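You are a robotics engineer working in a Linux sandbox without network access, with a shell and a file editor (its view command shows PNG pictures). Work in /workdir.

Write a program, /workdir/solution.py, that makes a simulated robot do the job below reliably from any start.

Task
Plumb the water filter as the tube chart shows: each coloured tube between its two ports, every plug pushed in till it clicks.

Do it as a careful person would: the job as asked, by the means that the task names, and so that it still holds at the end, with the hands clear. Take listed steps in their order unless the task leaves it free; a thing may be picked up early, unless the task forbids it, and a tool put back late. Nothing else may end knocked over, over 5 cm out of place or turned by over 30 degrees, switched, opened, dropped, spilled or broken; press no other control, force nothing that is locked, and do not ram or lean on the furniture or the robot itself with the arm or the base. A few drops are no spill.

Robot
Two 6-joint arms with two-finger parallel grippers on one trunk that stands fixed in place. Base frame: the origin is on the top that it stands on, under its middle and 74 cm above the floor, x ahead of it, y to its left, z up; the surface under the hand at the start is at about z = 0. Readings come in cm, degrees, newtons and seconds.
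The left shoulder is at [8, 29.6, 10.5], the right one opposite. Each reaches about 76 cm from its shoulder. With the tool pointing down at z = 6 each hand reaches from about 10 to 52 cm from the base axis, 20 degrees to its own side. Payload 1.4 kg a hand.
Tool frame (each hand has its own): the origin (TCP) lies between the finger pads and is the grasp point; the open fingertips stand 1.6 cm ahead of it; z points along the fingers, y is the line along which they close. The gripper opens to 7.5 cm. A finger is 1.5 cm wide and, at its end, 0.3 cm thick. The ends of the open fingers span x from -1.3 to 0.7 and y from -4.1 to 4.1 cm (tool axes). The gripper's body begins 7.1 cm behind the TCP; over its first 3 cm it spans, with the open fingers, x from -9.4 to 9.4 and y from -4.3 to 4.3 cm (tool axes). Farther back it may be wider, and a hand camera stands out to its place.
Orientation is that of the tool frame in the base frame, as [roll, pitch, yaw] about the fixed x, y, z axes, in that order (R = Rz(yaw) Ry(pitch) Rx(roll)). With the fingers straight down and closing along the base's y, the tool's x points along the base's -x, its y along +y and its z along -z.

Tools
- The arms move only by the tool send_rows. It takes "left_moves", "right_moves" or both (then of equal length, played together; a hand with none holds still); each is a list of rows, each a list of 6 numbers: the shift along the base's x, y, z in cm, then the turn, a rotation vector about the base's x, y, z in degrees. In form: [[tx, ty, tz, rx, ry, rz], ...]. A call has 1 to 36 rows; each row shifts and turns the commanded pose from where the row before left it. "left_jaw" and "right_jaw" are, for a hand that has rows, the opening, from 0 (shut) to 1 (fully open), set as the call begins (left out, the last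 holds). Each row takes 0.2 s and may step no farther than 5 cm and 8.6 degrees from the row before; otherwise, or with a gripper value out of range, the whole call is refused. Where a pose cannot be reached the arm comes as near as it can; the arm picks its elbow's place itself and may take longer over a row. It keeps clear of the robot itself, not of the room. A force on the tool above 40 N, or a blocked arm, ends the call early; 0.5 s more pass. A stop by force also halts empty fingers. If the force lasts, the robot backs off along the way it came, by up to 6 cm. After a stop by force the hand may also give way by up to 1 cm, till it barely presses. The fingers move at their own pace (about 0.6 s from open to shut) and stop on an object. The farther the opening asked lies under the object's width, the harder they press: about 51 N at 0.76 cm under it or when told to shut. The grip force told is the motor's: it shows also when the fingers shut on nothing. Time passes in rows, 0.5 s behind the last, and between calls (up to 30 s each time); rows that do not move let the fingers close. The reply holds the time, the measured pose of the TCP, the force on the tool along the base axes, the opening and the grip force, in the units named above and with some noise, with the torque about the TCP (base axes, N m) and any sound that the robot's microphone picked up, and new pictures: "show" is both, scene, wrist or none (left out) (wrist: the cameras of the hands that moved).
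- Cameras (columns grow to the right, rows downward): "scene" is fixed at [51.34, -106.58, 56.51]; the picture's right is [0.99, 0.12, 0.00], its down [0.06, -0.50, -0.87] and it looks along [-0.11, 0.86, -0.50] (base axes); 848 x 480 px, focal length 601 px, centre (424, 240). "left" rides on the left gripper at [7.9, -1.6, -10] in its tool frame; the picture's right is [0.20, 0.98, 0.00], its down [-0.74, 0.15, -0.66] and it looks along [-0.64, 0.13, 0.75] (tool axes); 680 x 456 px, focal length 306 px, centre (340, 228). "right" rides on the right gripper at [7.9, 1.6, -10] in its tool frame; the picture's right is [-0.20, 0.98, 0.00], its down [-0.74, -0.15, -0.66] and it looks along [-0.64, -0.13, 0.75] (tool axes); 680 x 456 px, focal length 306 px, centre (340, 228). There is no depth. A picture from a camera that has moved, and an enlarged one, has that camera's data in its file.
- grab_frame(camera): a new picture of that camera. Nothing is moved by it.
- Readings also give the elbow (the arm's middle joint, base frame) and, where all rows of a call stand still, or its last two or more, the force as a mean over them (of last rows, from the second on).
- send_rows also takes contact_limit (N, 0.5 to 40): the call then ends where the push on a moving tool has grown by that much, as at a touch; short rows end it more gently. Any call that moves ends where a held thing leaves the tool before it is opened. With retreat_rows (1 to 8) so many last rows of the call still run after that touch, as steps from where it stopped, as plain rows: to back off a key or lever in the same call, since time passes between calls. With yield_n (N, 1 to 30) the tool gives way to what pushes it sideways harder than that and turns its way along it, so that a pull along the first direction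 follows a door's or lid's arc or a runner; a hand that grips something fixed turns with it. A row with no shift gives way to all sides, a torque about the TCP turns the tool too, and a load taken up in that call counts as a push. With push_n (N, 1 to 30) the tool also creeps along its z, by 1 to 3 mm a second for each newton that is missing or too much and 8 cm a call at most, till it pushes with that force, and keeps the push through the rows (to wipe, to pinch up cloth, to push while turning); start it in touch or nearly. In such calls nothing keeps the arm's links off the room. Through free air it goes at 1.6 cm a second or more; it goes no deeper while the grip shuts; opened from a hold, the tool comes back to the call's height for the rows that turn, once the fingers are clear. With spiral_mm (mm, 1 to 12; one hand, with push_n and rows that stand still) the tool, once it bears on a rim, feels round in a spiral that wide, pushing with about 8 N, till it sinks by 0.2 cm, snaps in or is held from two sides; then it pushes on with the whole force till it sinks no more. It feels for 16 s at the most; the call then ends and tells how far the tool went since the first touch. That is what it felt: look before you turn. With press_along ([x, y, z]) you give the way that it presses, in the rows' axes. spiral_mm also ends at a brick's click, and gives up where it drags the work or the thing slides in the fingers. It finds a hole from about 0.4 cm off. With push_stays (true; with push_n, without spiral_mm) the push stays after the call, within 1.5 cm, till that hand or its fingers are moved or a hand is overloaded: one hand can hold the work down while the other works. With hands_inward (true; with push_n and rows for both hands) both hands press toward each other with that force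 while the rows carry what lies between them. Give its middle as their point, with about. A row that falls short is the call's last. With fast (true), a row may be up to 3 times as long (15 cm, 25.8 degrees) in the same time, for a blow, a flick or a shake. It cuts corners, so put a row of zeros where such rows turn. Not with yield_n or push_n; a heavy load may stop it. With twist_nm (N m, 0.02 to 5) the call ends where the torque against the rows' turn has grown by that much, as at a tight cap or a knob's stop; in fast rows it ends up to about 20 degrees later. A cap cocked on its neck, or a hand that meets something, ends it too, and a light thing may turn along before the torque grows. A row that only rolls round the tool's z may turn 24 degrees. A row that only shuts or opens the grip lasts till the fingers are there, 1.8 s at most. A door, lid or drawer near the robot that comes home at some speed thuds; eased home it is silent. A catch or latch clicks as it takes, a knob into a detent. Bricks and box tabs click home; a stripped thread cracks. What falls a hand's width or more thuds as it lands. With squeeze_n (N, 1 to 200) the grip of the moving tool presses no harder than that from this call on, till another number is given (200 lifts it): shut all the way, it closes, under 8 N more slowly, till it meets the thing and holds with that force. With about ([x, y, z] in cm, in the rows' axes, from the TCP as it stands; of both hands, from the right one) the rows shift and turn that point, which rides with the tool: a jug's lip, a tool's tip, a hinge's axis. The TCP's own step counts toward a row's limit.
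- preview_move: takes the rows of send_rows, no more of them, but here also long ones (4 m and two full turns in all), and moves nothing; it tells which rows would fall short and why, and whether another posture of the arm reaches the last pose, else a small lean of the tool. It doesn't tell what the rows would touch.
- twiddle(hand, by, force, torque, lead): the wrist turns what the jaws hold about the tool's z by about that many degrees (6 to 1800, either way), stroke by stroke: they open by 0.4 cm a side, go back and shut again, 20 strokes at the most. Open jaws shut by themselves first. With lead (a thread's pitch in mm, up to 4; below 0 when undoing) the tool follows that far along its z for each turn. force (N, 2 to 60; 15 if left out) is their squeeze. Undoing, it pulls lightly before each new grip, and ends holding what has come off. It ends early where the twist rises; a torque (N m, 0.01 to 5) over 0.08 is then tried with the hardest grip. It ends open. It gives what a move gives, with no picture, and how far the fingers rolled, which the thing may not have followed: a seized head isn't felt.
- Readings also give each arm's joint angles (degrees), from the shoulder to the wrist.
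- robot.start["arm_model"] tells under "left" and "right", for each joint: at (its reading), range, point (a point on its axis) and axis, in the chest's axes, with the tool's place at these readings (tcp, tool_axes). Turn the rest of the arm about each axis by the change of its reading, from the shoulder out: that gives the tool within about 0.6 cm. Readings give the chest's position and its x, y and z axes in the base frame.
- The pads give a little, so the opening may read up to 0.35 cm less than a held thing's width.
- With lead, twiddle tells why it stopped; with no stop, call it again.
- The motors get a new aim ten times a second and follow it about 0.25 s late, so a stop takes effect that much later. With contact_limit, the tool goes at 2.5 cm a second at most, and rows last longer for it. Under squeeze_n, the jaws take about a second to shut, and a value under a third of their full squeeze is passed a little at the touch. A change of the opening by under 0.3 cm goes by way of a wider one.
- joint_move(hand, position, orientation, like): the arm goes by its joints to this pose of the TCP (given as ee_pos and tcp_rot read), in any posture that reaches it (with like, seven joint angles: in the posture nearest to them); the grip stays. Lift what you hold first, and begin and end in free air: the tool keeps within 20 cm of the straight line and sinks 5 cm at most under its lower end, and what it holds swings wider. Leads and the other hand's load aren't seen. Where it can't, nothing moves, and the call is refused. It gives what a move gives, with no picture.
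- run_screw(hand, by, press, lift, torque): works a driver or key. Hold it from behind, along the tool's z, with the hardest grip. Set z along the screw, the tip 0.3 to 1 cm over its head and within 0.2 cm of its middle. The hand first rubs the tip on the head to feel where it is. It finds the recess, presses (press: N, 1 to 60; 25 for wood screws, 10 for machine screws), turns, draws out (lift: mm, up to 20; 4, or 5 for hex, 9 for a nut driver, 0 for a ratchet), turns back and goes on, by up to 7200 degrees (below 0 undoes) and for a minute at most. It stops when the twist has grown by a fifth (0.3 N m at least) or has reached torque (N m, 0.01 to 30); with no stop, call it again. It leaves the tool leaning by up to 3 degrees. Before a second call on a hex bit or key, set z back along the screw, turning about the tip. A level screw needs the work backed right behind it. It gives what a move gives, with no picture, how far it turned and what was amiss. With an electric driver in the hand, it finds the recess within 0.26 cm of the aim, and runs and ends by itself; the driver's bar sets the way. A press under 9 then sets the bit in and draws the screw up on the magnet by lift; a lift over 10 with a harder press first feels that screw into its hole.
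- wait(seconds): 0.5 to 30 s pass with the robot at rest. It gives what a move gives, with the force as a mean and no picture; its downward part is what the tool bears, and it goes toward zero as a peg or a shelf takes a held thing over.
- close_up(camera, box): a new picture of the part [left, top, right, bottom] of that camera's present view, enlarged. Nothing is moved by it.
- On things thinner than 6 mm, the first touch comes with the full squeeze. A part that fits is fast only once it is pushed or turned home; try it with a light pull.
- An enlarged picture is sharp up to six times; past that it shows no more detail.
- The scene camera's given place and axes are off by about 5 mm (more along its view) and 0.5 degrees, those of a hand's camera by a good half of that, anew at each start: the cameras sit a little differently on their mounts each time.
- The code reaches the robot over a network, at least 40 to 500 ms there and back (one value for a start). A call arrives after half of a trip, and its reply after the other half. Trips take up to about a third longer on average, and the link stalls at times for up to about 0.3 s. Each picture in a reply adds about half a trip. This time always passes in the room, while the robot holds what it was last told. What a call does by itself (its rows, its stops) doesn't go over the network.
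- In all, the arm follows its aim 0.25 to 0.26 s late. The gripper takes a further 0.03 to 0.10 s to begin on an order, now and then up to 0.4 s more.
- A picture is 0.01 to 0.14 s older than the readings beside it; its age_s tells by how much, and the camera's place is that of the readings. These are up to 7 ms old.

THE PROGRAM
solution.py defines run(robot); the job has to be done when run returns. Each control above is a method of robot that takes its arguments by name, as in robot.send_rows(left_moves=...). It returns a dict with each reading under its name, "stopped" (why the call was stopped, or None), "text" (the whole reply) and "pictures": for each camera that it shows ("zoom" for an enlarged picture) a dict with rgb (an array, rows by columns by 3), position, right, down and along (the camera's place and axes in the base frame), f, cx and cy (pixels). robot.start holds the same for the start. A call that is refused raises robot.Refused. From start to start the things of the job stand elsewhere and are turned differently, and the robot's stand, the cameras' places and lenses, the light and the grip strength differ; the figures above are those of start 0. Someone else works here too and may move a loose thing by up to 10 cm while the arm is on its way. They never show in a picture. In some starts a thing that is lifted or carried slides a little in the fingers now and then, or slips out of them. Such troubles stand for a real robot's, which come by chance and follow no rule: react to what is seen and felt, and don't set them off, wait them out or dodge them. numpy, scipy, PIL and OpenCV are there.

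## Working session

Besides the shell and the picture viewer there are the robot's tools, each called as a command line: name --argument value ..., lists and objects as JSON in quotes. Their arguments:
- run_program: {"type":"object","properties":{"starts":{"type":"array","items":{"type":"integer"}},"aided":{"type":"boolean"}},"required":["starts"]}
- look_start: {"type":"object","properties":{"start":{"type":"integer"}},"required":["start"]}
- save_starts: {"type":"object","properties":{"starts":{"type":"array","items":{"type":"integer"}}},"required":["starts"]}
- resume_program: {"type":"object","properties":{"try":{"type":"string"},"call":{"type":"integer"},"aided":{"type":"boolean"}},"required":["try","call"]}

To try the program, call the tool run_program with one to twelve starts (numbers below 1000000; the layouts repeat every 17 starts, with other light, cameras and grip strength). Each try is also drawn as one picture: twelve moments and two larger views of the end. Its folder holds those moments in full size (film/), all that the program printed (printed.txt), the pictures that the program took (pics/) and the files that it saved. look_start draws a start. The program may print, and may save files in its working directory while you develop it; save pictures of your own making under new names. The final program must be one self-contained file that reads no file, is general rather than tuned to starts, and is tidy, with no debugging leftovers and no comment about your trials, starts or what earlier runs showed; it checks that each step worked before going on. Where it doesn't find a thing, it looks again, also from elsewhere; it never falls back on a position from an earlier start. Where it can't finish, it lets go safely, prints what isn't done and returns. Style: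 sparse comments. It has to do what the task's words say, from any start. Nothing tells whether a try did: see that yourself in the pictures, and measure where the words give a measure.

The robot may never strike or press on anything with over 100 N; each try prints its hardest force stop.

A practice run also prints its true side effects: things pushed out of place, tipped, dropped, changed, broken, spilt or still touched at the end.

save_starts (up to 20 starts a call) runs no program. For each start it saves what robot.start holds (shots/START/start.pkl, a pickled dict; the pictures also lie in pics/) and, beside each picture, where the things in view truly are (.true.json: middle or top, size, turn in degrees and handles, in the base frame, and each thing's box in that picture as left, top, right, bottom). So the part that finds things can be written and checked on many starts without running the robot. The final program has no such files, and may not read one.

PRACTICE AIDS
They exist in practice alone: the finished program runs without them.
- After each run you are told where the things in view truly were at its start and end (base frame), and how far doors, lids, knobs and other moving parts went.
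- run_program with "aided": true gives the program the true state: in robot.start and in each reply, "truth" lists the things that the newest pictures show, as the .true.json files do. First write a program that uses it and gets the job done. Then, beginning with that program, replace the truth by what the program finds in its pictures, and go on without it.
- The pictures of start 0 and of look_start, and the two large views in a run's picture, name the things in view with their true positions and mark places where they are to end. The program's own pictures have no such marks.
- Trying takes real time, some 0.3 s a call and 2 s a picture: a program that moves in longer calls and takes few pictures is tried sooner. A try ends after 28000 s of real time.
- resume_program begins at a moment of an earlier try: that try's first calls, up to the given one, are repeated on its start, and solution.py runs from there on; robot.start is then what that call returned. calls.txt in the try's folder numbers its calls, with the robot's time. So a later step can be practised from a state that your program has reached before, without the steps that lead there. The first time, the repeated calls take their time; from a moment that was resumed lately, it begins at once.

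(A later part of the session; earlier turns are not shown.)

```bash
cd /workdir; cat parts/p3*.py parts/p4*.py
```

```text
def finger_spheres(gap):
    """Spheres (x, y, z, radius, margin) that fill the two fingers, in the tool's axes."""
    spots = [(0.15, 1.25, 0.35), (0.35, 0.4, 0.4), (-0.8, 0.45, 0.4), (0.25, -0.7, 0.5), (-1.3, -0.7, 0.5)]
    spots += [(x, -2.0, 0.7) for x in (0.05, -1.1, -2.1)] + [(x, -3.7, 1.0) for x in (-0.2, -1.8, -3.4)]
    spots += [(x, -5.8, 1.3) for x in (-0.5, -2.5, -4.4, -6.2, -8.0)]
    return np.array([(x, side * (gap / 2 + r - 0.1), z, r, 0.4 * r - 0.14) for x, z, r in spots for side in (-1, 1)])


HAND = np.array([(x, y, -8.4, 1.6, 0.4) for x in (-0.6, -3.1, -5.5, -7.9) for y in (-3, -1, 1, 3)]
                + [(-8.8, y, -7.7, 0.7, 0.4) for y in np.linspace(-3.8, 3.8, 7)]
                + [(-8.6, y, -5.3, 0.7, 0.4) for y in np.linspace(-3, 3, 6)]
                + [(-4.4, 0, z, 3.2, 0.5) for z in (-11, -13.8, -16.6)]
                + [(x, 0.8, -12, 0.7, 0.2) for x in (0.5, 2, 3.5, 5, 6.5)] + [(8.6, 1.6, -11, 2.0, 0.3)])


def body_spheres(hand, q, tool, gap):
    """Centres, radii and margins of spheres that fill the hand and the arm."""
    (shoulder, elbow, root, wrist, centre, outward), _ = links(hand, q)
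    fixed = np.concatenate([finger_spheres(gap), HAND])
    arm = [centre - 6.4 * outward, centre - 3.2 * outward, (wrist + centre) / 2 - 4 * outward, elbow, root]
    arm += [wrist + k * (root - wrist) for k in (0, 0.2, 0.4, 0.6, 0.8)]
    arm += [elbow + k * (shoulder - elbow) for k in (0.2, 0.4)]
    return (np.concatenate([apply(tool, fixed[:, :3]), np.stack(arm, -2)], -2),
            np.r_[fixed[:, 3], [3.3] * len(arm)], np.r_[fixed[:, 4], [0.8] * len(arm)])


def rod_distance(points, parts):
    """Each point's distance from the nearest rod."""
    points, parts = np.asarray(points, np.float32), np.asarray(parts, np.float32)
    a, d = parts[:, :3], parts[:, 3:6] - parts[:, :3]
    length = np.maximum((d * d).sum(1), 1e-6)
    along = points @ d.T - (a * d).sum(1)
    t = np.clip(along / length, 0, 1)
    square = (points * points).sum(1)[:, None] - 2 * points @ a.T + (a * a).sum(1) + t * (t * length - 2 * along)
    return (np.sqrt(np.maximum(square, 0)) - parts[:, 6]).min(1)


def rods(line, radius):
    """A polyline as rows of (start, end, radius)."""
    line = np.asarray(line, float)
    return np.c_[line[:-1], line[1:], np.broadcast_to(radius, len(line) - 1)]


class Room:
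    """What the right arm has to keep clear of."""

    def __init__(self, cal, parked):
        self.cal, self.chart = cal, None
        centres, radii, _ = body_spheres('left', parked, forward('left', parked), 0)
        keep = radii > 1.5
        self.robot = np.concatenate([
            np.c_[centres, centres, radii + 1][keep][12:], rods([(0, 0, 0), (0, 0, 4)], 6.5),
            rods([(0, 0, 8), (-18, 0, 70)], 4), rods([(6, 30, 0), (6, 30, 22)], 6),
            *[rods([(x, y - 8.5, -1), (x, y + 8.5, -1)], 2.6) for x in (4, 7.5) for y in (-30, 30)]])
        self.tubes, self.plugged, self.table = {}, set(), None

    def across(self, bearing):
        """Directions that are given from the filter's x."""
        return heading(bearing + azimuth(self.cal.board[:3, 0]))

    def filter_rods(self):
        board = self.cal.board
        parts = [rods(apply(board, [(x, y, 0), (x, y, PORT_TOP - 1.1)]), 1.15) for x, y in PORTS.values()]
        parts += [rods(apply(board, [(-4.9, y, 2.9), (4.9, y, 2.9)]), 2.5) for y in CARTRIDGES]
        parts += [rods(apply(board, PORT_XYZ[k] + [[0, 0, 0], [0, 0, 2.2]]), 0.85) for k in self.plugged]
        return np.concatenate(parts)

    def span_table(self):
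        """Takes the table to reach at least as far as the things that stand and lie on it."""
        corners = [apply(self.cal.board, np.stack(grid([-12.5, 12.5], [-20.5, 20.5], [0]), 1)),
                   apply(self.chart, np.stack(grid([0, 10], [-CHART_HALF, CHART_HALF], [0]), 1)),
                   [(2, -40, 0), (2, 40, 0), (-4, 0, 0)], *[v[:, :3] for v in self.tubes.values()]]
        self.table = ConvexHull(np.concatenate(corners)[:, :2]).equations

    def overhang(self, points):
        return (points[..., :2] @ self.table[:, :2].T + self.table[:, 2]).max(-1)

    def firm_distance(self, points, level=False):
        """How far each point is from the nearest firm thing (with level: sideways, on the table)."""
        flat = points.reshape(-1, 3)
        out = rod_distance(flat, np.concatenate([self.robot, self.filter_rods()]))
        out = np.minimum(out, (abs(apply(inverse(self.cal.board), flat)) - BOARD_HALF)[:, :3 - level].max(1))
        if not level:
            out = np.minimum(out, flat[:, 2])
        if self.chart is not None:
            x, y, z = apply(inverse(self.chart), flat).T
            lean = np.radians(CHART_LEAN)
            face = z * np.sin(lean) - x * np.cos(lean)
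            top = z - CHART_HEIGHT * np.cos(lean)
            out = np.minimum(out, np.maximum(np.maximum(face, top), abs(y) - CHART_HALF) - 0.5)
            out = np.minimum(out, 14 - x)
        return out.reshape(points.shape[:-1])

    def tube_distance(self, points, ignore=()):
        parts = [v for name, v in self.tubes.items() if name not in ignore]
        if not parts:
            return np.full(points.shape[:-1], 99.0)
        return rod_distance(points.reshape(-1, 3), np.concatenate(parts)).reshape(points.shape[:-1])

    def distance(self, points, ignore=()):
        return np.minimum(self.firm_distance(points), self.tube_distance(points, ignore))

    def clearances(self, q, gap, ignore=(), load=None):
        """The least room, beyond the margins, to firm things and to tubes in each of the postures q."""
        q = np.atleast_2d(q)
        out = np.full((len(q), 2), -9.0)
        valid = np.isfinite(q).all(1)
        for part in np.array_split(np.flatnonzero(valid), 1 + valid.sum() // 20) if valid.any() else ():
            tool = self.cal.tool(q[part])
            centres, radii, margins = body_spheres('right', q[part], tool, gap)
            shoulder, elbow = links('right', q[part])[0][:2]
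            hand, upper = centres[:, :-9], (elbow - shoulder)[:, None]
            t = np.clip(((hand - shoulder[:, None]) * upper).sum(-1) / UPPER ** 2, 0, 1)
            own = np.minimum(norm(hand - shoulder[:, None] - t[..., None] * upper) - 3.5,
                             np.maximum(norm(hand[..., :2] - SHOULDER['right'][:2]) - 5.5, hand[..., 2] - 14))
            out[part, 0] = np.minimum((self.firm_distance(centres) - radii - margins).min(1), (own - radii[:-9]).min(1))
            out[part, 1] = (self.tube_distance(centres, ignore) - radii - margins).min(1)
            if load is not None:
                out[part, 1] = np.minimum(out[part, 1], self.distance(load(tool), ignore).min(1) - 1)
        return out

    def clearance(self, q, gap, ignore=(), load=None):
        return self.clearances(q, gap, ignore, load).min(1)

    def waypoints(self, ends):
        """Postures over the two ends of a way, and others scattered between them."""
        up, back = grid([5., 11, 18], [0., 7])
        tools = self.cal.tool(ends)[:, None]
        raised = self.cal.reading(shifted(tools, up[:, None] * UP - back[:, None] * tools[..., :3, 2] * [1, 1, 0]))
        rng = np.random.default_rng(0)
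        mix = np.clip(rng.choice([0, 0.5, 1], (160, 1)) + rng.normal(0, 0.25, (160, 6)), 0, 1)
        scattered = ends[0] + mix * (ends[1] - ends[0]) + rng.normal([0, -14, -8, 0, 0, 0], [12, 15, 15, 15, 15, 15], (160, 6))
        return np.clip(np.r_[raised.reshape(-1, 6), scattered], Q_LOW + 5, Q_HIGH - 5)

    def route(self, start, goal, gap, load=None):
        """Postures from start to goal, joined by free straight lines in the joints; or None."""
        ends, marks = np.array([start, goal]), [(0, 0, 1), (8.6, 1.6, -11), (-9, 0, -6)]
        least, places = self.clearance(ends, gap, (), load) - 0.3, apply(self.cal.tool(ends), marks)

        def free(q):
            away = norm(apply(self.cal.tool(q), marks)[:, None] - places).max(2)
            return self.clearance(q, gap, (), load) >= np.minimum(2.0, (least + 0.2 * np.maximum(away - 3, 0)).min(1))

        def joined(a, b):
            q = joint_line(a, b, 2.5)
            return all(free(q[k::4]).all() for k in (2, 0, 1, 3) if k < len(q))

        if joined(start, goal):
            return ends
        nodes = self.waypoints(ends)
        nodes = nodes[np.isfinite(nodes).all(1)]
        nodes = np.r_[ends, nodes[free(nodes)]]
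        cost, tried = norm((nodes[:, None] - nodes) * [1.3, 1.5, 1.5, 1, 1, 1]) + 12, set()
        for _ in range(400):
            length, before = dijkstra(cost, indices=1, return_predecessors=True)
            if np.isinf(length[0]):
                break
            way = [0]
            while way[-1] != 1:
                way.append(before[way[-1]])
            for a, b in zip(way, way[1:]):
                if (a, b) not in tried and not joined(nodes[a], nodes[b]):
                    cost[a, b] = cost[b, a] = 0
                    break
                tried.add((a, b))
            else:
                return nodes[way]
        return None


def joint_line(a, b, step):
    return np.linspace(a, b, 2 + int(abs(b - a).max() / step))


class Setback(Exception):
    """A step didn't work out."""


class Arm:
    """Moves the right arm by true poses and takes its pictures."""

    def __init__(self, robot):
        self.robot, self.state = robot, robot.start
        self.cal = Calibration('right', inverse(reading_pose(self.state, 'right'))
                               @ camera_pose(self.state['pictures']['right']))
        self.room = Room(self.cal, PARKED)
        self.clicks, self.aim = 0, None

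    def posture(self, hand='right'):
        return joints(hand, reading_pose(self.state, hand))

    @property
    def tool(self):
        return self.cal.tool(self.posture())

    @property
    def gap(self):
        return self.state['right_grip_width']

    def send(self, poses, hand='right', start=None, rest=2, gap=None, **options):
        """Goes through these poses, given as they would be read; tells whether it was stopped."""
        poses = [reading_pose(self.state, hand) if start is None else start, *poses]
        rows = []
        for a, b in zip(poses, poses[1:]):
            step = np.r_[b[:3, 3] - a[:3, 3], turn_vector(b[:3, :3] @ a[:3, :3].T)]
            parts = 1 + int(max(norm(step[:3]) / 4.9, norm(step[3:]) / 8.5))
            rows += [(step / parts).tolist()] * parts
        rows += [[0.0] * 6] * rest
        if gap is not None:
            options[hand + '_jaw'] = gap / JAW
        for k in range(0, len(rows), 36):
            self.state = self.robot.send_rows(**{hand + '_moves': rows[k:k + 36]}, **options)
            self.clicks += any(line.startswith('heard') and 'snap' in line for line in self.state['text'].splitlines())
            if self.state['stopped']:
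                return True
        return False

    def follow(self, postures, hand='right', **options):
        poses = []
        for a, b in zip(postures, postures[1:]):
            T = forward(hand, np.linspace(a, b, 21))
            length = 20 * max(norm(np.diff(T[:, :3, 3], axis=0)).max() / 4.6,
                              norm(turn_vector(T[1:, :3, :3] @ np.swapaxes(T[:-1, :3, :3], 1, 2))).max() / 8.0)
            n = int(length) + 4
            speed = np.minimum(np.minimum(np.arange(1, n + 1), np.arange(n, 0, -1)), 3)
            poses.append(forward(hand, a + (np.cumsum(speed) / speed.sum())[:, None] * (b - a)))
        return self.send(np.concatenate(poses), hand, **options)

    def travel(self, goal, gap=None, load=None):
        """Goes to a posture on a free way."""
        width = self.gap if gap is None else max(gap, self.gap)
        way = self.room.route(self.posture(), goal, width, load)
        if way is None:
            raise Setback('no free way')
        if self.follow(way, gap=gap):
            raise Setback('the arm was stopped on its way')

    def slide(self, *goals, step=1.5, **options):
        """Goes straight through true poses."""
        lines = [pose_line(a, b, step)[1:] for a, b in zip((self.tool, *goals), goals)]
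        q = self.cal.reading(np.concatenate(lines))
        if joint_room(q).min() < -4:
            raise Setback('a pose is out of reach')
        if self.send(forward('right', q), **options):
            raise Setback('the hand was stopped')

    def settle(self, goal, point=(0, 0, 0), tries=4):
        """Works off what the soft joints leave over at a point of the tool."""
        for _ in range(tries):
            if norm((apply(self.tool, point) - apply(goal, point)) * [1, 1, 0.5]) < 0.1:
                break
            self.slide(goal)

    def press(self, point, *stages):
        """Goes through stages (pose, upward force, rows), bearing with a point of the tool on a firm thing.

        The force comes from the joints' springs. Each call goes on from the aim of the one before;
        a first stage of no rows sets that aim.
        """
        aims = [self.aim]
        for T, force, rows in stages:
            q = self.cal.reading(T)
            levers = (apply(forward('right', q + 0.01 * np.eye(6)), point) - apply(forward('right', q), point))[:, 2]
            aim = q + np.degrees(force * levers / np.radians(1) / STIFFNESS)
            aims = aims + list(np.linspace(aims[-1], aim, rows + 1)[1:]) if rows else [aim]
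        self.aim, aims = aims[-1], forward('right', np.array(aims))
        if self.send(aims[1:], start=aims[0]):
            raise Setback('the hand was stopped at a port')

    def back_off(self):
        """Takes a short step to where the hand has room."""
        here = self.tool
        steps = np.array([back * here[:3, k] + up * UP for k in (0, 2) for back in (0, -3, -6) for up in (0, 3, 6)]
                         + [back * unit(here[:3, 2] * [1, 1, 0]) + up * UP for back in (-4, -8) for up in (1, 4)])
        q = self.cal.reading(shifted(here, np.linspace(0.25, 1, 4)[:, None] * steps[:, None]))
        room = self.room.clearance(q.reshape(-1, 6), self.gap).reshape(-1, 4)
        rating = np.minimum(room[:, -1], 2) + np.minimum(room, 0).mean(1) - 0.05 * norm(steps)
        best = np.where(joint_room(q).min(1) > -2, rating, -99).argmax()
        if best:
            self.send(forward('right', q[best]))

    def grip(self, gap, **options):
        self.send([], rest=3, gap=gap, **options)
        return self.gap

    def view(self, picture):
        q = joints('right', camera_pose(picture) @ inverse(self.cal.given_mount))
        view = View(picture, self.cal.tool(q) @ self.cal.mount, q, self.gap)
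        hide_fingers(view, self.cal.tool(q))
        return view

    def look(self):
        return self.view(self.robot.grab_frame(camera='right')['pictures']['right'])

    def close_up(self, point, half):
        """An enlarged picture of what lies within `half` of a point."""
        lens = self.robot.start['pictures']['right']
        view = View(lens, self.tool @ self.cal.mount)
        rows = np.clip(half * view.f / norm(point - view.camera[:3, 3]), view.size[1] / 12, view.size[1] / 2)
        reach = rows * view.size / view.size[1]
        middle = np.clip(view.project(point), reach, view.size - reach)
        box = [int(round(k)) for k in np.r_[middle - reach, middle + reach]]
        return self.view(self.robot.close_up(camera='right', box=box)['pictures']['zoom'])


def pose_line(a, b, step):
    shift, twist = b[:3, 3] - a[:3, 3], turn_vector(b[:3, :3] @ a[:3, :3].T)
    t = np.linspace(0, 1, 2 + int(max(norm(shift), norm(twist) / 3) / step))[:, None]
    return pose(turn(t * twist) @ a[:3, :3], a[:3, 3] + t * shift)


def hide_fingers(view, tool):
    half = view.gap / 2
    edge = [(0.55, 1.6, 0.25), (-0.3, 1.6, 0.25), (-1.3, 0.5, 0.45), (0.75, 0, 0.55)]
    root = [(0.75, -1.5, 1.1), (-2.3, -1.5, 1.1)]
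    base = [(0.75, -5, 2.7), (0.75, -6.2, 2.8), (-9.2, -4.8, 2.7), (-9.2, -6.2, 2.8)]
    for side in (-1, 1):
        for outline in (edge + root, root + base):
            view.hide(apply(tool, [(x, side * (half + t * k), z) for x, z, t in outline for k in (0, 1)]), view.f / 200)
    wide = max(4.5, half + 2.9)
    view.hide(apply(tool, np.stack(grid([0.9, -9.2], [-wide, wide], [-6.0, -9.5]), 1)), view.f / 100)
```

```bash
cd /workdir; cat parts/p5*.py parts/p6*.py
```

```text
# Hue and its tolerance, least saturation, and the chroma from which on a colour counts a little and fully
HUES = {'red': (3, 20, 0.25, 0.2, 0.6), 'orange': (25, 18, 0.45, 0.27, 0.65), 'yellow': (51, 22, 0.2, 0.18, 0.7),
        'green': (130, 55, 0.1, 0.05, 0.32), 'blue': (224, 22, 0.25, 0.1, 0.5)}
COLOURS = [*HUES, 'black']
RING = heading(np.arange(0, 360, 45.))[:, :2]
BALL = unit(np.stack(grid(*[[-1, -0.4, 0.4, 1]] * 3), 1))


def ramp(value, low, high):
    return np.clip((value - low) / (high - low), 0, 1)


def plate_colour(views, board):
    rim = [(x, y, 0.5) for x in np.linspace(-12, 12, 13) for y in (-20, 20)]
    rim = apply(board, rim + [(x, y, 0.5) for x in (-12.1, 12.1) for y in np.linspace(-20, 20, 13)])
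    seen = np.concatenate([view.sample(view.pixels(), view.project(rim)[None])[0] for view in views])
    seen = seen[np.isfinite(seen).all(1)]
    return np.median(seen[seen.sum(1) >= np.median(seen.sum(1))], 0)


def tint(view, colour, white):
    """The view's picture in four layers: how much each pixel looks like a colour, and its balanced rgb."""
    rgb = cv2.GaussianBlur(view.rgb.astype(np.float32), (0, 0), np.clip(view.f / 700, 0.6, 2)) / np.float32(white)
    hue, saturation, value = cv2.split(cv2.cvtColor(rgb, cv2.COLOR_RGB2HSV))
    if colour == 'black':
        like = np.clip(1.15 - np.hypot(saturation / 0.42, np.maximum(value - 0.4, 0) / 0.45), 0, 1)
    else:
        middle, tolerance, pale, weak, full = HUES[colour]
        like = (ramp(abs(wrap(hue - middle)), tolerance, 0.4 * tolerance) * ramp(saturation, pale, pale + 0.18)
                * ramp(saturation * value, weak, full))
    layers = np.dstack([like, rgb]).astype(np.float32)
    layers[view.hidden > 0] = np.nan
    return layers


def plug_outline(eye, middle, axis):
    """Points on the outlines of plugs as seen from an eye, their outward normals and their weights."""
    toward = eye - middle
    height = (toward * axis).sum(-1, keepdims=True)
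    radial = toward - height * axis
    far = norm(radial)[:, None]
    u, v = unit(radial)[:, None], np.cross(axis, unit(radial))[:, None]
    graze = np.arccos(PLUG_RADIUS / np.maximum(far, PLUG_RADIUS))
    side_on = far / norm(toward)[:, None]
    flank = np.tile(np.r_[np.linspace(-0.95, 0.95, 5), -1.72], (len(middle), 2))
    arc = np.linspace(-0.85, 0.85, 8)
    facing, behind = graze * arc, np.pi + (np.pi - graze) * arc
    phi = np.c_[graze * np.repeat([-1, 1], 6), np.where(height > PLUG_FRONT, behind, facing),
                np.where(height < -PLUG_FRONT, behind, facing)]
    along = np.c_[flank, np.full_like(facing, PLUG_FRONT), np.full_like(facing, -PLUG_FRONT - 0.03)]
    radius = np.where(along < -1.5, 0.46, PLUG_RADIUS)
    out = np.cos(phi)[..., None] * u + np.sin(phi)[..., None] * v
    points = middle[:, None] + along[..., None] * axis[:, None] + radius[..., None] * out
    tangent = np.cross(axis[:, None], out)
    tangent[:, :12] = axis[:, None]
    normal = unit(np.cross(tangent, points - eye))
    normal *= np.sign((normal * (points - middle[:, None])).sum(-1, keepdims=True))
    weight = np.ones_like(phi)
    weight[:, :12] = np.where(flank < -1.5, ramp(side_on, 0.72, 0.85), side_on)
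    weight[:, 20:] = 1 - ramp(side_on, 0.25, 0.5) * np.maximum(abs(np.sin(phi[:, 20:])) < 0.7, ramp(side_on, 0.6, 0.8))
    return points, normal, weight


def plug_match(shots, middle, axis, blur):
    """How well plugs at these poses fit each of the tinted views (about 1 at best)."""
    scores = []
    for view, layers in shots:
        eye = view.camera[:3, 3]
        points, normal, weight = plug_outline(eye, middle, axis)
        pixel = norm(middle.mean(0) - eye) / view.f
        edge = 0
        for depth in (max(blur, 1.6 * pixel), max(0.4 * blur, 0.8 * pixel)):
            inner, outer = (view.sample_at(layers, points + k * depth * normal) for k in (-1, 1))
            step = np.minimum(abs(inner - outer)[..., 1:].max(-1) / 0.25, 1)
            edge = edge + np.nan_to_num(0.35 * (inner - outer)[..., 0] + 0.15 * step * (0.3 + 0.7 * inner[..., 0]), nan=0.1)
        spine = middle[:, None] + np.array([-3.2, -2.6, -2.0, -1.0, 0, 0.8, 1.9, 2.35])[:, None] * axis[:, None]
        seen = view.sample_at(layers, spine)
        like, stem = np.nan_to_num(seen[..., 0], nan=0.4), seen[:, 6:, 1:]
        grey = np.nan_to_num(ramp(np.ptp(stem, axis=2), 0.16, 0.06) * ramp(stem.mean(2), 0.4, 0.6), nan=0.3)
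        side_on = ramp(norm(np.cross(unit(eye - middle), axis)), 0.3, 0.6)
        scores.append(0.7 * (edge * weight).sum(1) / weight.sum(1) + 0.1 * like[:, 3:6].mean(1)
                      + 0.12 * side_on * (like[:, :3].mean(1) + (grey - like[:, 6:]).mean(1)))
    return np.array(scores)


def held_match(shots, middle, axis, blur):
    """The like for a plug seen from behind, by the edges of its neck, its shoulder and its front."""
    (view, layers), eye = shots[0], shots[0][0].camera[:3, 3]
    along, radius = np.repeat([[PLUG_REAR, -PLUG_FRONT, PLUG_FRONT], [0.46, PLUG_RADIUS, PLUG_RADIUS]], 24, 1)
    phi = np.radians(np.arange(72) * 15.)[:, None]
    across = unit(np.cross(axis, view.camera[:3, 1]))[:, None]
    out = np.cos(phi) * across + np.sin(phi) * np.cross(axis[:, None], across)
    points = middle[:, None] + along[:, None] * axis[:, None] + radius[:, None] * out
    facing = (unit(eye - points) * out).sum(-1)
    neck, shoulder, front = np.split(facing, 3, 1)
    rim = np.c_[0 * neck, ramp(shoulder, 0.02, -0.02), ramp(front, -0.02, 0.02)]
    weight = rim + 0.6 * np.c_[np.ones_like(neck), ramp(shoulder, 0.03, 0.1), 0 * front]
    inner, outer = (view.sample(layers, view.project(points + k * 0.55 * blur * out)) for k in (-1, 1))
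    step = np.sqrt(np.minimum(abs(inner - outer)[..., 1:].max(-1) / 0.25, 1))
    edge = np.nan_to_num(weight * (step - 0.25) - 0.5 * rim * outer[..., 0])
    return (edge.sum(1) / 36 + 0.3 * np.nan_to_num(inner[:, 24:48, 0]).mean(1))[None]


def fit_plug(shots, middle, axis, spread, frame=np.eye(3), match=plug_match, pull=0.0, count=200):
    """The best plug near a guess, within a spread of shifts and turns in a frame; and its match in each view."""
    rng = np.random.default_rng(1)
    mean, cover = np.zeros(6), np.eye(6)

    def placed(v):
        return middle + (v * spread)[:, :3] @ frame.T, turn((v * spread)[:, 3:] @ frame.T) @ axis

    for blur in (0.35, 0.25, 0.2, 0.15, 0.12, 0.1, 0.08, 0.07, 0.06):
        v = rng.multivariate_normal(mean, cover, count)
        score = match(shots, *placed(v), blur).mean(0) - pull * (v * v).sum(1)
        elite = v[np.argsort(-score)[:12 + count // 20]]
        mean, cover = elite.mean(0), 0.15 * cover + 1.2 * (elite - mean).T @ (elite - mean) / len(elite)
    middle, axis = placed(mean[None])
    return middle[0], axis[0], match(shots, middle, axis, 0.25 if match is plug_match else 0.08)[:, 0]


def held_plug(shot, tool, grip):
    """How a plug sits in the fingers (middle and axis in the tool's axes), and how well that matches."""
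    R = tool[:3, :3]
    frame = R @ np.stack([np.cross([0, 1, 0], grip[1]), [0, 1, 0], grip[1]], 1)
    middle, axis, match = fit_plug([shot], apply(tool, grip[0]), R @ grip[1], [0.18, 0.04, 0.03, 1.0, 3.5, 0], frame,
                                   held_match, 0.01, 1000)
    return (apply(inverse(tool), middle), axis @ R), match[0]


def likeness_at(shots, points):
    """Each view's likeness at the points (rows, columns, 3); nan where it doesn't see them."""
    return np.array([view.sample_at(layers[..., 0], points) for view, layers in shots])


def average(values, axis=0):
    return np.nansum(values, axis) / (np.isfinite(values).sum(axis) + 0.1)


def plug_spots(shots, points, count, combine):
    """Those of the points (rows, columns, 3) where the colour is as thick as a plug and no thicker."""
    points = points[combine(likeness_at(shots, points)) > 0.35]
    points = points[::1 + len(points) // 30000]
    if not len(points):
        return []
    thick = []
    for view, layers in shots:
        uv, scale = view.project(points), view.f / norm(points - view.camera[:3, 3])[:, None, None]
        core, around = (view.sample(layers[..., 0], uv[:, None] + r * scale * RING) for r in (0.55, 1.5))
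        thick.append(np.sort(core, 1)[:, :4].mean(1) + 0 * core.sum(1) - np.sort(np.nan_to_num(around, nan=0.4), 1)[:, :5].mean(1))
    thick, spots = combine(np.array(thick) + 0 * likeness_at(shots, points[None])[:, 0]), []
    while len(spots) < count and thick.max() > 0.12:
        spots.append(points[thick.argmax()])
        thick[norm(points - spots[-1]) < 1.2] = 0
    return spots


def distinct(found, least):
    plugs = []
    for middle, axis, score in sorted(found, key=lambda plug: -plug[2]):
        if score > least and all(1.3 < norm(middle - other[0]) < 20 and score > 0.7 * other[2] for other in plugs):
            plugs.append((middle, axis, score))
    return plugs[:2]


def table_grid(centre, reach, step, height):
    x, y = np.meshgrid(*[np.arange(-reach, reach, step)] * 2, indexing='ij')
    return np.stack([x + centre[0], y + centre[1], np.full_like(x, height)], -1)


def lying_plugs(shots, centre, reach, least=0.45):
    """The one or two plugs that lie on the table, as (middle, axis, match)."""
    found = []
    for spot in plug_spots(shots, table_grid(centre, reach, 0.3, PLUG_RADIUS), 6, average):
        near = sorted((s for s in shots if s[0].sees(spot)), key=lambda s: norm(s[0].camera[:3, 3] - spot))[:3]
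        if near:
            yaw, along = grid(np.arange(0, 360, 12.), [-0.7, 0, 0.7])
            middles = spot + along[:, None] * heading(yaw)
            k = plug_match(near, middles, heading(yaw), 0.35).mean(0).argmax()
            middle, axis, match = fit_plug(near, middles[k], heading(yaw[k]), [0.3, 0.3, 0, 0, 0, 8])
            found.append((middle, axis, match.mean()))
    return distinct(found, least)


def raised_plugs(shots, room, centre, reach, hanging):
    """The loose plugs near a point, in any pose, that two views or more show."""
    space = np.concatenate([table_grid(centre, reach, 0.35, z) for z in np.arange(0.75, centre[2] + 7, 0.35)])
    found, rng = [], np.random.default_rng(2)

    def fits(middles, axes):
        inside = room.firm_distance(middles[:, None] + np.array([-1, 0.8, 2.2])[:, None] * axes[:, None]) - [0.4, 0.4, -0.2]
        return np.minimum(inside.min(1), 0) + 0.1 * hanging * (-axes[:, 2] - 1)

    for spot in plug_spots(shots, space, 6, lambda v: np.sort(np.nan_to_num(v, nan=0.3), 0)[-2:][0]):
        axes = unit(rng.normal(size=(900, 3)) - hanging * UP)
        middles = spot + rng.uniform(-1, 1, (900, 1)) * axes
        k = (plug_match(shots, middles, axes, 0.35).mean(0) + 0.5 * fits(middles, axes)).argmax()
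        middle, axis, match = fit_plug(shots, middles[k], axes[k], [0.3, 0.3, 0.3, 8, 8, 8])
        found.append((middle, axis, np.sort(match)[-2:][0] + 0.5 * fits(middle[None], axis[None])[0]))
    return distinct(found, 0.33)


def tube_trace(shots, plugs):
    """Points, a centimetre or so apart, on the lying tube that starts at these plugs."""
    points = table_grid(plugs[0][0], 22, 0.25, TUBE_RADIUS + 0.1)
    like = average(likeness_at(shots, points)).astype(np.float32)
    ridge = like - cv2.morphologyEx(like, cv2.MORPH_OPEN, np.ones((11, 11))) > 0.3
    parts = ndimage.label(ndimage.binary_dilation(ridge, iterations=2))[0]
    own = parts[np.min([norm(points - middle + 2 * axis) for middle, axis, _ in plugs], 0) < 1]
    points = points[ridge & np.isin(parts, own[own > 0])]
    return points[np.unique(np.round(points / 1.2), axis=0, return_index=True)[1]]


def chart_points(u, w):
    lean = np.radians(CHART_LEAN)
    return np.stack([w * np.sin(lean), u, 0.2 + w * np.cos(lean)], -1)


def read_chart(views, board, white):
    """The chart's pose and the two ports that it gives each colour; or None."""
    dots = chart_points(0.78 * PORT_XYZ[:, 1], 0.69 * PORT_XYZ[:, 0] + 18.06)
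    patch = chart_points(*(0.4 * np.r_[[[0, 0]], RING[::2]]).T) - chart_points(*np.zeros(2))
    spots = (dots[:, None] + patch).reshape(-1, 3)
    views = [view for view in views if apply(inverse(board), view.camera[:3, 3])[0] < 15]
    shots = [[(view, tint(view, colour, white)[..., :1].copy()) for view in views] for colour in COLOURS]

    def colours(places):
        points = apply(board @ pose(turn(places[:, 2:] * UP), places * [1, 1, 0]), spots)
        seen = np.array([average(likeness_at(s, points)) for s in shots])
        return seen.reshape(len(COLOURS), len(places), 12, -1).mean(3)

    def score(places):
        like = colours(places)
        return like.max(0).mean(1) + np.sort(like, 2)[..., -2:].mean((0, 2))

    places = np.stack(grid(np.arange(12, 28, 0.8), np.arange(-15, 15, 0.8), np.arange(-15, 16, 3.)), 1)
    for size in (1, 0.4):
        places = places[score(places).argmax()] + size * np.stack(grid(*[np.linspace(-1, 1, 7)] * 3), 1) * [0.6, 0.6, 2]
    best = places[score(places).argmax()]
    like = colours(best[None])[:, 0]
    ports = {colour: np.flatnonzero(like.argmax(0) == k) for k, colour in enumerate(COLOURS)}
    if like.max(0).min() < 0.3 or any(len(pair) != 2 for pair in ports.values()):
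        return None
    return board @ flat_pose(*best), ports


def filter_view(view, room):
    """A copy of a view that knows what the filter covers, with the plugs that are in place hidden."""
    view, eye = copy.copy(view), view.camera[:3, 3]
    view.hidden, view.depth = view.hidden.copy(), np.full(view.hidden.shape, 999, np.float32)
    balls = np.concatenate([np.c_[np.linspace(row[:3], row[3:6], 12), np.full(12, row[6] - 0.1)] for row in room.filter_rods()])
    for ball in balls[np.argsort(-norm(balls[:, :3] - eye))]:
        if (ball[:3] - eye) @ view.camera[:3, 2] > 2 * ball[3]:
            hull = cv2.convexHull(view.project(ball[:3] + ball[3] * BALL).astype(np.int32))
            cv2.fillConvexPoly(view.depth, hull, float(norm(ball[:3] - eye)))
    for k in room.plugged:
        seat = apply(room.cal.board, PORT_XYZ[k])
        view.hide(np.r_[seat + 0.5 * UP + 0.95 * BALL, seat + 2.4 * UP + 0.9 * BALL])
    return view


def table_view(view, room):
    """A copy of a view with the filter, the chart and the robot hidden."""
    view = copy.copy(view)
    view.hidden = view.hidden.copy()
    view.hide(apply(room.cal.board, np.stack(grid([-12.5, 12.5], [-20.5, 20.5], [0, 0.5]), 1)))
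    for row in np.concatenate([room.filter_rods(), room.robot]):
        view.hide(np.maximum(np.r_[row[:3] + row[6] * BALL, row[3:6] + row[6] * BALL], [-99, -99, 0]))
    if room.chart is not None:
        face = chart_points(*grid([-CHART_HALF, CHART_HALF], np.linspace(0, CHART_HEIGHT, 9)))
        view.hide(apply(room.chart, face), 2)
    return view


SLANT = np.float64(-45)
OPEN, LIFT = 3.4, 12.0
HIGH, LOW, BEHIND = 3.5, 1.5, 2.5  # how far over its port a first and a second plug arrive, and how far behind it
ON_CREST, HANGING = 8.6, 5.25  # the heights at which the free plug of a half plugged tube rests
STEM, CATCH = PLUG_TIP - PLUG_FRONT, 1.05  # the stem's length, and how deep it goes before the click
FINGERTIPS = np.array([(x, y, 1.6) for x in (0.55, -0.3) for y in (-0.85, 0.85)])
BEARINGS = np.arange(0, 360, 10.)


def usual_grip(theta):
    """A plug's middle and axis in the tool's axes; one that can be pushed in is held by its rear."""
    t = np.radians(theta)
    axis, pad = np.stack([np.sin(t), 0 * t, np.cos(t)], -1), np.array([0.05, 0, 1.0])
    return pad + ((abs(theta) < 55) * (1.3 - axis @ pad))[..., None] * axis, axis


def slant_of(grip):
    return np.degrees(np.arctan2(grip[1][..., 0], grip[1][..., 2]))


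def grip_of(tool, middle, axis):
    """How the fingers hold a plug that they have closed on."""
    return apply(inverse(tool), middle) * [1, 0, 1], unit(axis @ tool[:3, :3] * [1, 0, 1])


def holding(grip, middle, axis, closing):
    """Tool poses that bring a held plug to a place, with the fingers closing along a direction."""
    R = tool_axes(axis, closing, slant_of(grip))
    return pose(R, middle - (R @ grip[0][..., None])[..., 0])


def spun(axis, theta, spin):
    """The line of closing that is level, with the fingers pointing down, when spin is 0."""
    across = unit(np.cross(axis, UP) + [1e-6, 0, 0]) * np.sign(theta)[..., None]
    spin = np.radians(spin)[..., None]
    return np.cos(spin) * across + np.sin(spin) * np.cross(axis, across)


def grasps(middle, axis, theta, spin=0.0):
    T = holding(usual_grip(theta), middle, axis, spun(axis, theta, spin))
    return shifted(T, np.maximum(0.1 - apply(T, FINGERTIPS)[..., 2].min(-1), 0)[..., None] * UP)


def drawn_back(T, axis, back, up):
    """The tool moved away from a plug, across its axis."""
    return shifted(T, np.asarray(back)[..., None] * np.cross(axis, T[..., :3, 1]) + np.asarray(up)[..., None] * UP)


def u_line(middle, axis, side, length, sag=0.0):
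    """Points along a tube in its rest shape, from one plug's tip round to the other's."""
    back = np.array([-PLUG_TIP, 2, length / 2, length - 2, length, length - 2, length / 2, 2, -PLUG_TIP])
    across = U_WIDTH * np.array([0, 0, 0, 0, 0.5, 1, 1, 1, 1])
    droop = sag * np.array([0, 0, 0.08, 0.2, 0.3, 0.42, 0.65, 0.9, 1.1]) * length
    level = norm(axis[..., None, :2])
    return (middle[..., None, :] - (back + 0.3 * droop * level)[..., None] * axis[..., None, :]
            + across[:, None] * side[..., None, :] - (droop * level)[..., None] * UP)


def densify(line, parts=3):
    t = np.linspace(0, 1, parts, endpoint=False)[:, None]
    inner = line[..., :-1, None, :] * (1 - t) + line[..., 1:, None, :] * t
    return np.concatenate([inner.reshape(line.shape[:-2] + (-1, 3)), line[..., -1:, :]], -2)


def plug_rod(middle, axis):
    return rods([middle + 0.9 * axis, middle - 0.8 * axis], PLUG_RADIUS)


def arch_rods(a, b, axis, length):
    """The space in and under a tube from an upright plug at a to a plug at b, whose end makes the last two rods."""
    span = (b - a) * [1, 1, 0]
    rise = np.sqrt(max(length ** 2 - 0.2 * norm(span) ** 2, 16))
    level = np.array([[0.4], [0.6], [0.82], [1]])
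    lean = -axis * [1, 1, 0] * 0.25 / max(norm(axis[:2]), 0.25)
    middle = (a + b) / 2 + rise * (level * UP + level ** 1.3 * lean)
    half = np.array([[0.44], [0.36], [0.22], [0.02]]) * span + np.array([[0.3], [0.6], [1.1], [0.4]]) * unit(span)
    return np.concatenate([rods([a, *(middle - half), *(middle + half)[::-1]], 0.7),
                           np.c_[middle - half, middle + half, np.full(4, 0.3)][:3],
                           rods([middle[0] + half[0], b], 0.5), plug_rod(b, axis)])


def ease(room, poses, gap, ignore=(), keep=80, bonus=0.0):
    """How comfortable each sequence of tool poses is: about 1 at best, below -5 if it is not possible."""
    q = room.cal.reading(poses)
    limber = np.minimum(joint_room(q).min(-1) - 4, 12) / 20
    order = np.argsort(-limber - bonus)
    tried = order[limber[order] > 0][:keep]
    firm, soft = room.clearances(q[tried].reshape(-1, 6), gap, ignore).reshape(q[tried].shape[:2] + (2,)).min(1).T
    rated = np.full(len(q), -9.0)
    rated[tried] = np.where(firm < -0.25, -9, limber[tried] + 1.5 * np.minimum(firm, 0.2) + 0.3 * np.minimum(soft, 0.6)
                            + 0.4 * np.minimum(soft + 0.6, 0))
    return rated + bonus


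def port_ease(room, port, grip, colour, hover):
    """The ease of pushing a held plug into a port and leaving it, for each bearing."""
    seated = holding(grip, port + PLUG_FRONT * UP, -UP, room.across(BEARINGS))
    poses = [seated, *(drawn_back(seated, -UP, *step) for step in ((0, hover + STEM), (BEHIND, hover + STEM), (4, 1)))]
    return ease(room, np.stack(poses, 1), 2.2, (colour,))


def way_out(room, T, axis, gap):
    """Poses by which the hand draws back from a standing plug till it is clear of the tubes."""
    back, up = grid([4., 5.5, 7, 9], [0.5, 2, 4.5])
    part = np.array([0.3, 0.6, 1])
    poses = drawn_back(T, axis, back[:, None] * part, up[:, None] * part ** 2)
    q = room.cal.reading(poses)
    free = room.clearances(q.reshape(-1, 6), gap).reshape(-1, 3, 2)
    rated = (3 * np.minimum(free[..., 0].min(1), 0.2) + np.minimum(free[:, -1].min(1), 1.2) - 0.05 * np.hypot(back, up)
             + 0.5 * np.minimum(joint_room(q).min(1) - 3, 0))
    return poses[rated.argmax()]


def lift_of(plug):
    return max(PORT_TOP + PLUG_TIP + LOW - plug[0][2], 0.8) * UP


def second_grasp(room, colour, seat, plug, length, ends):
    """The best way to take a hanging plug to a port, whose ease is given for each slant.

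    Gives its rating, the slant and spin of the grasp, and the bearing at the port.
    """
    room = copy.copy(room)
    room.tubes = {**room.tubes, colour: np.r_[arch_rods(seat, *plug[:2], length)[:-2], plug_rod(seat, -UP)]}
    theta, spin = grid(list(ends), BEARINGS)
    T = grasps(plug[0], plug[1], theta, spin)
    twist = angle(T[:, None, :3, 1] * [1, 1, 0], room.across(BEARINGS))
    then = np.array([ends[t] for t in theta]) - (twist / 90) ** 2
    poses = [T, drawn_back(T, plug[1], 2.5, 0.3), drawn_back(T, plug[1], 5, 1), shifted(T, lift_of(plug))]
    rated = ease(room, np.stack(poses, 1), OPEN, keep=100, bonus=then.max(1) - abs(theta + 36) / 100)
    k = rated.argmax()
    return rated[k], theta[k], spin[k], BEARINGS[then[k].argmax()]


def end_ease(room, port, colour):
    return {theta: port_ease(room, port, usual_grip(theta), colour, LOW) for theta in np.arange(-45, -14, 5.)}


def rest_places(room, seat, away):
    """Where the free plug may come to rest beside a seated one: on a cartridge's crest, or hanging lower."""
    x, y, _ = apply(inverse(room.cal.board), seat + 4.3 * away)
    crest = CARTRIDGES[abs(CARTRIDGES - y).argmin()]
    off = abs(y - crest) if abs(x) < 6.8 else 9
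    places = [(x, y, ON_CREST)] * int(off < 1.2) + [(x, y + max(3 - off, 0) * np.sign(y - crest), HANGING)] * int(off > 0.5)
    return apply(room.cal.board, places)


def first_ports(room, colour, ports, length):
    """For either side (along the tool's y) that the other plug may be on: a rating, a port and a bearing."""
    places = apply(room.cal.board, PORT_XYZ[ports])
    ends, best = [end_ease(room, place, colour) for place in places], {}
    for k in (0, 1):
        seat, first = places[k] + PLUG_FRONT * UP, port_ease(room, places[k], usual_grip(SLANT), colour, HIGH)
        for side in (1, -1):
            away = side * room.across(BEARINGS)
            crowd = room.tube_distance(densify(u_line(seat, -UP, away, length)), (colour,)).min(1)
            rated = first + 0.3 * np.minimum(crowd - 2, 0) - (angle(away, places[1 - k] - places[k]) / 80) ** 2
            rests = [rest_places(room, seat, direction) for direction in away]
            promise = rated + 0.2 * np.array([rest[:, 2].mean() for rest in rests])
            for j in [j for j in np.argsort(-promise)[:3] if rated[j] > -2]:
                axis = unit(-UP - 0.15 * away[j])
                then = [max(second_grasp(room, colour, seat, (rest, axis), length, ends[1 - k])[0], -3) for rest in rests[j]]
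                best[side] = max(best.get(side, (-9,)), (rated[j] + np.mean(then), ports[k], BEARINGS[j]))
    return best


def pick_ways(T, lift):
    return np.stack([T, shifted(T, 5 * UP), shifted(T, lift * UP)], -3)


def finger_room(plug, closing, others):
    """The opening and the sideways shift that keep the fingers off other plugs."""
    sides = np.full(2, OPEN / 2)
    for other in others:
        offset = other[0] - plug[0]
        if abs(offset @ plug[1]) < 2.6:
            k = int(offset @ closing > 0)
            sides[k] = np.clip(abs(offset @ closing) / 2 - 0.15, 0.85, sides[k])
    return sides.sum(), (sides[1] - sides[0]) / 2 * closing


def places_to_lay(room, colour, length, side, start):
    """Free places (midway between the plugs), directions and ratings for a tube to be picked at the slant."""
    x, y, yaw = grid(np.arange(-20, 75, 2.5), np.arange(-90, 35, 2.5), np.arange(0, 360, 10.))
    centre = np.stack([x, y, np.full_like(x, PLUG_RADIUS)], 1)
    keep = np.maximum(room.overhang(centre), room.overhang(centre - length * heading(yaw)) - 3) < 0
    keep[keep] = np.repeat(room.firm_distance(centre[::36], True) > 4, 36)[keep]
    centre, yaw = centre[keep], yaw[keep]
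    for swing in (10, -10):
        middle = centre - side * U_WIDTH / 2 * heading(yaw + 90)
        keep = joint_room(room.cal.reading(pick_ways(grasps(middle, heading(yaw + swing), SLANT), 9))).min(1) > 6
        centre, yaw, middle = centre[keep], yaw[keep], middle[keep]
    line = densify(u_line(middle, heading(yaw), side * heading(yaw + 90), length), 2)
    free = np.minimum(room.firm_distance(line, True).min(1), room.tube_distance(line, (colour,)).min(1) + 0.5)
    bonus = np.where(room.firm_distance(line, True).min(1) < 1.5, -9, 0.3 * (np.minimum(free, 3.5) - 3.5))
    bonus -= (norm(centre - start) + norm(centre - room.cal.board[:3, 3])) / 150
    ways = np.concatenate([pick_ways(grasps(middle, heading(yaw + swing), SLANT), 9)[:, ::2] for swing in (10, -10)], 1)
    rated = ease(room, ways, OPEN, (colour,), 300, bonus)
    return centre[rated > -5], yaw[rated > -5], rated[rated > -5]


def lay_way(room, colour, grip, places):
    """The rating and the tool pose for laying down a tube; its other plug is on the grip's side grip[2]."""
    centre, yaw, rated = (np.repeat(v, 3, 0) for v in places)
    theta, axis = slant_of(grip), heading(yaw)
    closing = spun(axis, theta, np.tile([0., -20, 20], len(places[0])))
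    dip = np.radians(max(-SLANT - abs(theta), 0) if theta < 0 else max(60 - theta, 0))
    T = holding(grip, centre - grip[2] * U_WIDTH / 2 * spun(axis, theta, 0.0) + (0.15 + PLUG_TIP * np.sin(dip)) * UP,
                np.cos(dip) * axis - np.sin(dip) * UP, closing)
    T = shifted(T, np.maximum(0.25 - apply(T, FINGERTIPS)[..., 2].min(-1), 0)[:, None] * UP)
    rated = ease(room, pick_ways(T, LIFT), 2.4, (colour,), 40, rated - 0.8 * abs(closing[:, 2]))
    return (rated.max(), T[rated.argmax()]) if len(T) else (-9, None)


def vantage(room, now, gap, points, slopes, distances, apart=(), ignore=(), wide=False):
    """A posture near `now` from which the hand's camera sees these points, and not as the eyes `apart` do.

    With wide, they may lie toward a side of the picture.
    """
    bearing, slope, distance = grid(np.arange(0, 360, 15.), slopes, distances)
    toward = -(np.sin(np.radians(slope))[:, None] * heading(bearing) + np.cos(np.radians(slope))[:, None] * UP)
    eyes = points.mean(0) - distance[:, None] * toward
    sight = points[:, None, None] + np.arange(1.5, 18)[:, None] * unit(eyes - points[:, None])[:, :, None]
    cost = 200 * ramp(room.distance(sight, ignore).min(2), 0.6, 0).mean(0) + 3 * (distance - min(distances))
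    for eye in apart:
        cost += 8 * np.maximum(55 - angle(toward, points.mean(0) - eye), 0)
    k, roll, aside = grid(np.arange(len(eyes)), np.arange(0, 360, 20.), [0, -0.5, 0.5] if wide else [0])
    R = turn(toward[k] * roll[:, None]) @ turn_onto(unit([0, -0.36, 1] + aside[:, None] * [1, 0.1, 0]), toward[k])
    q = room.cal.reading(pose(R, eyes[k]) @ inverse(room.cal.mount))
    order = np.flatnonzero(joint_room(q) > 6)
    order = order[np.argsort((cost[k] + norm((q - now) * [1.5, 1, 1, 1, 1, 0.7]))[order])][:1500]
    for part in np.array_split(order, 1 + len(order) // 30):
        good = room.clearance(q[part], gap) > 2
        if good.any():
            return q[part[good.argmax()]]
    raise Setback('there is no place to look from')
```

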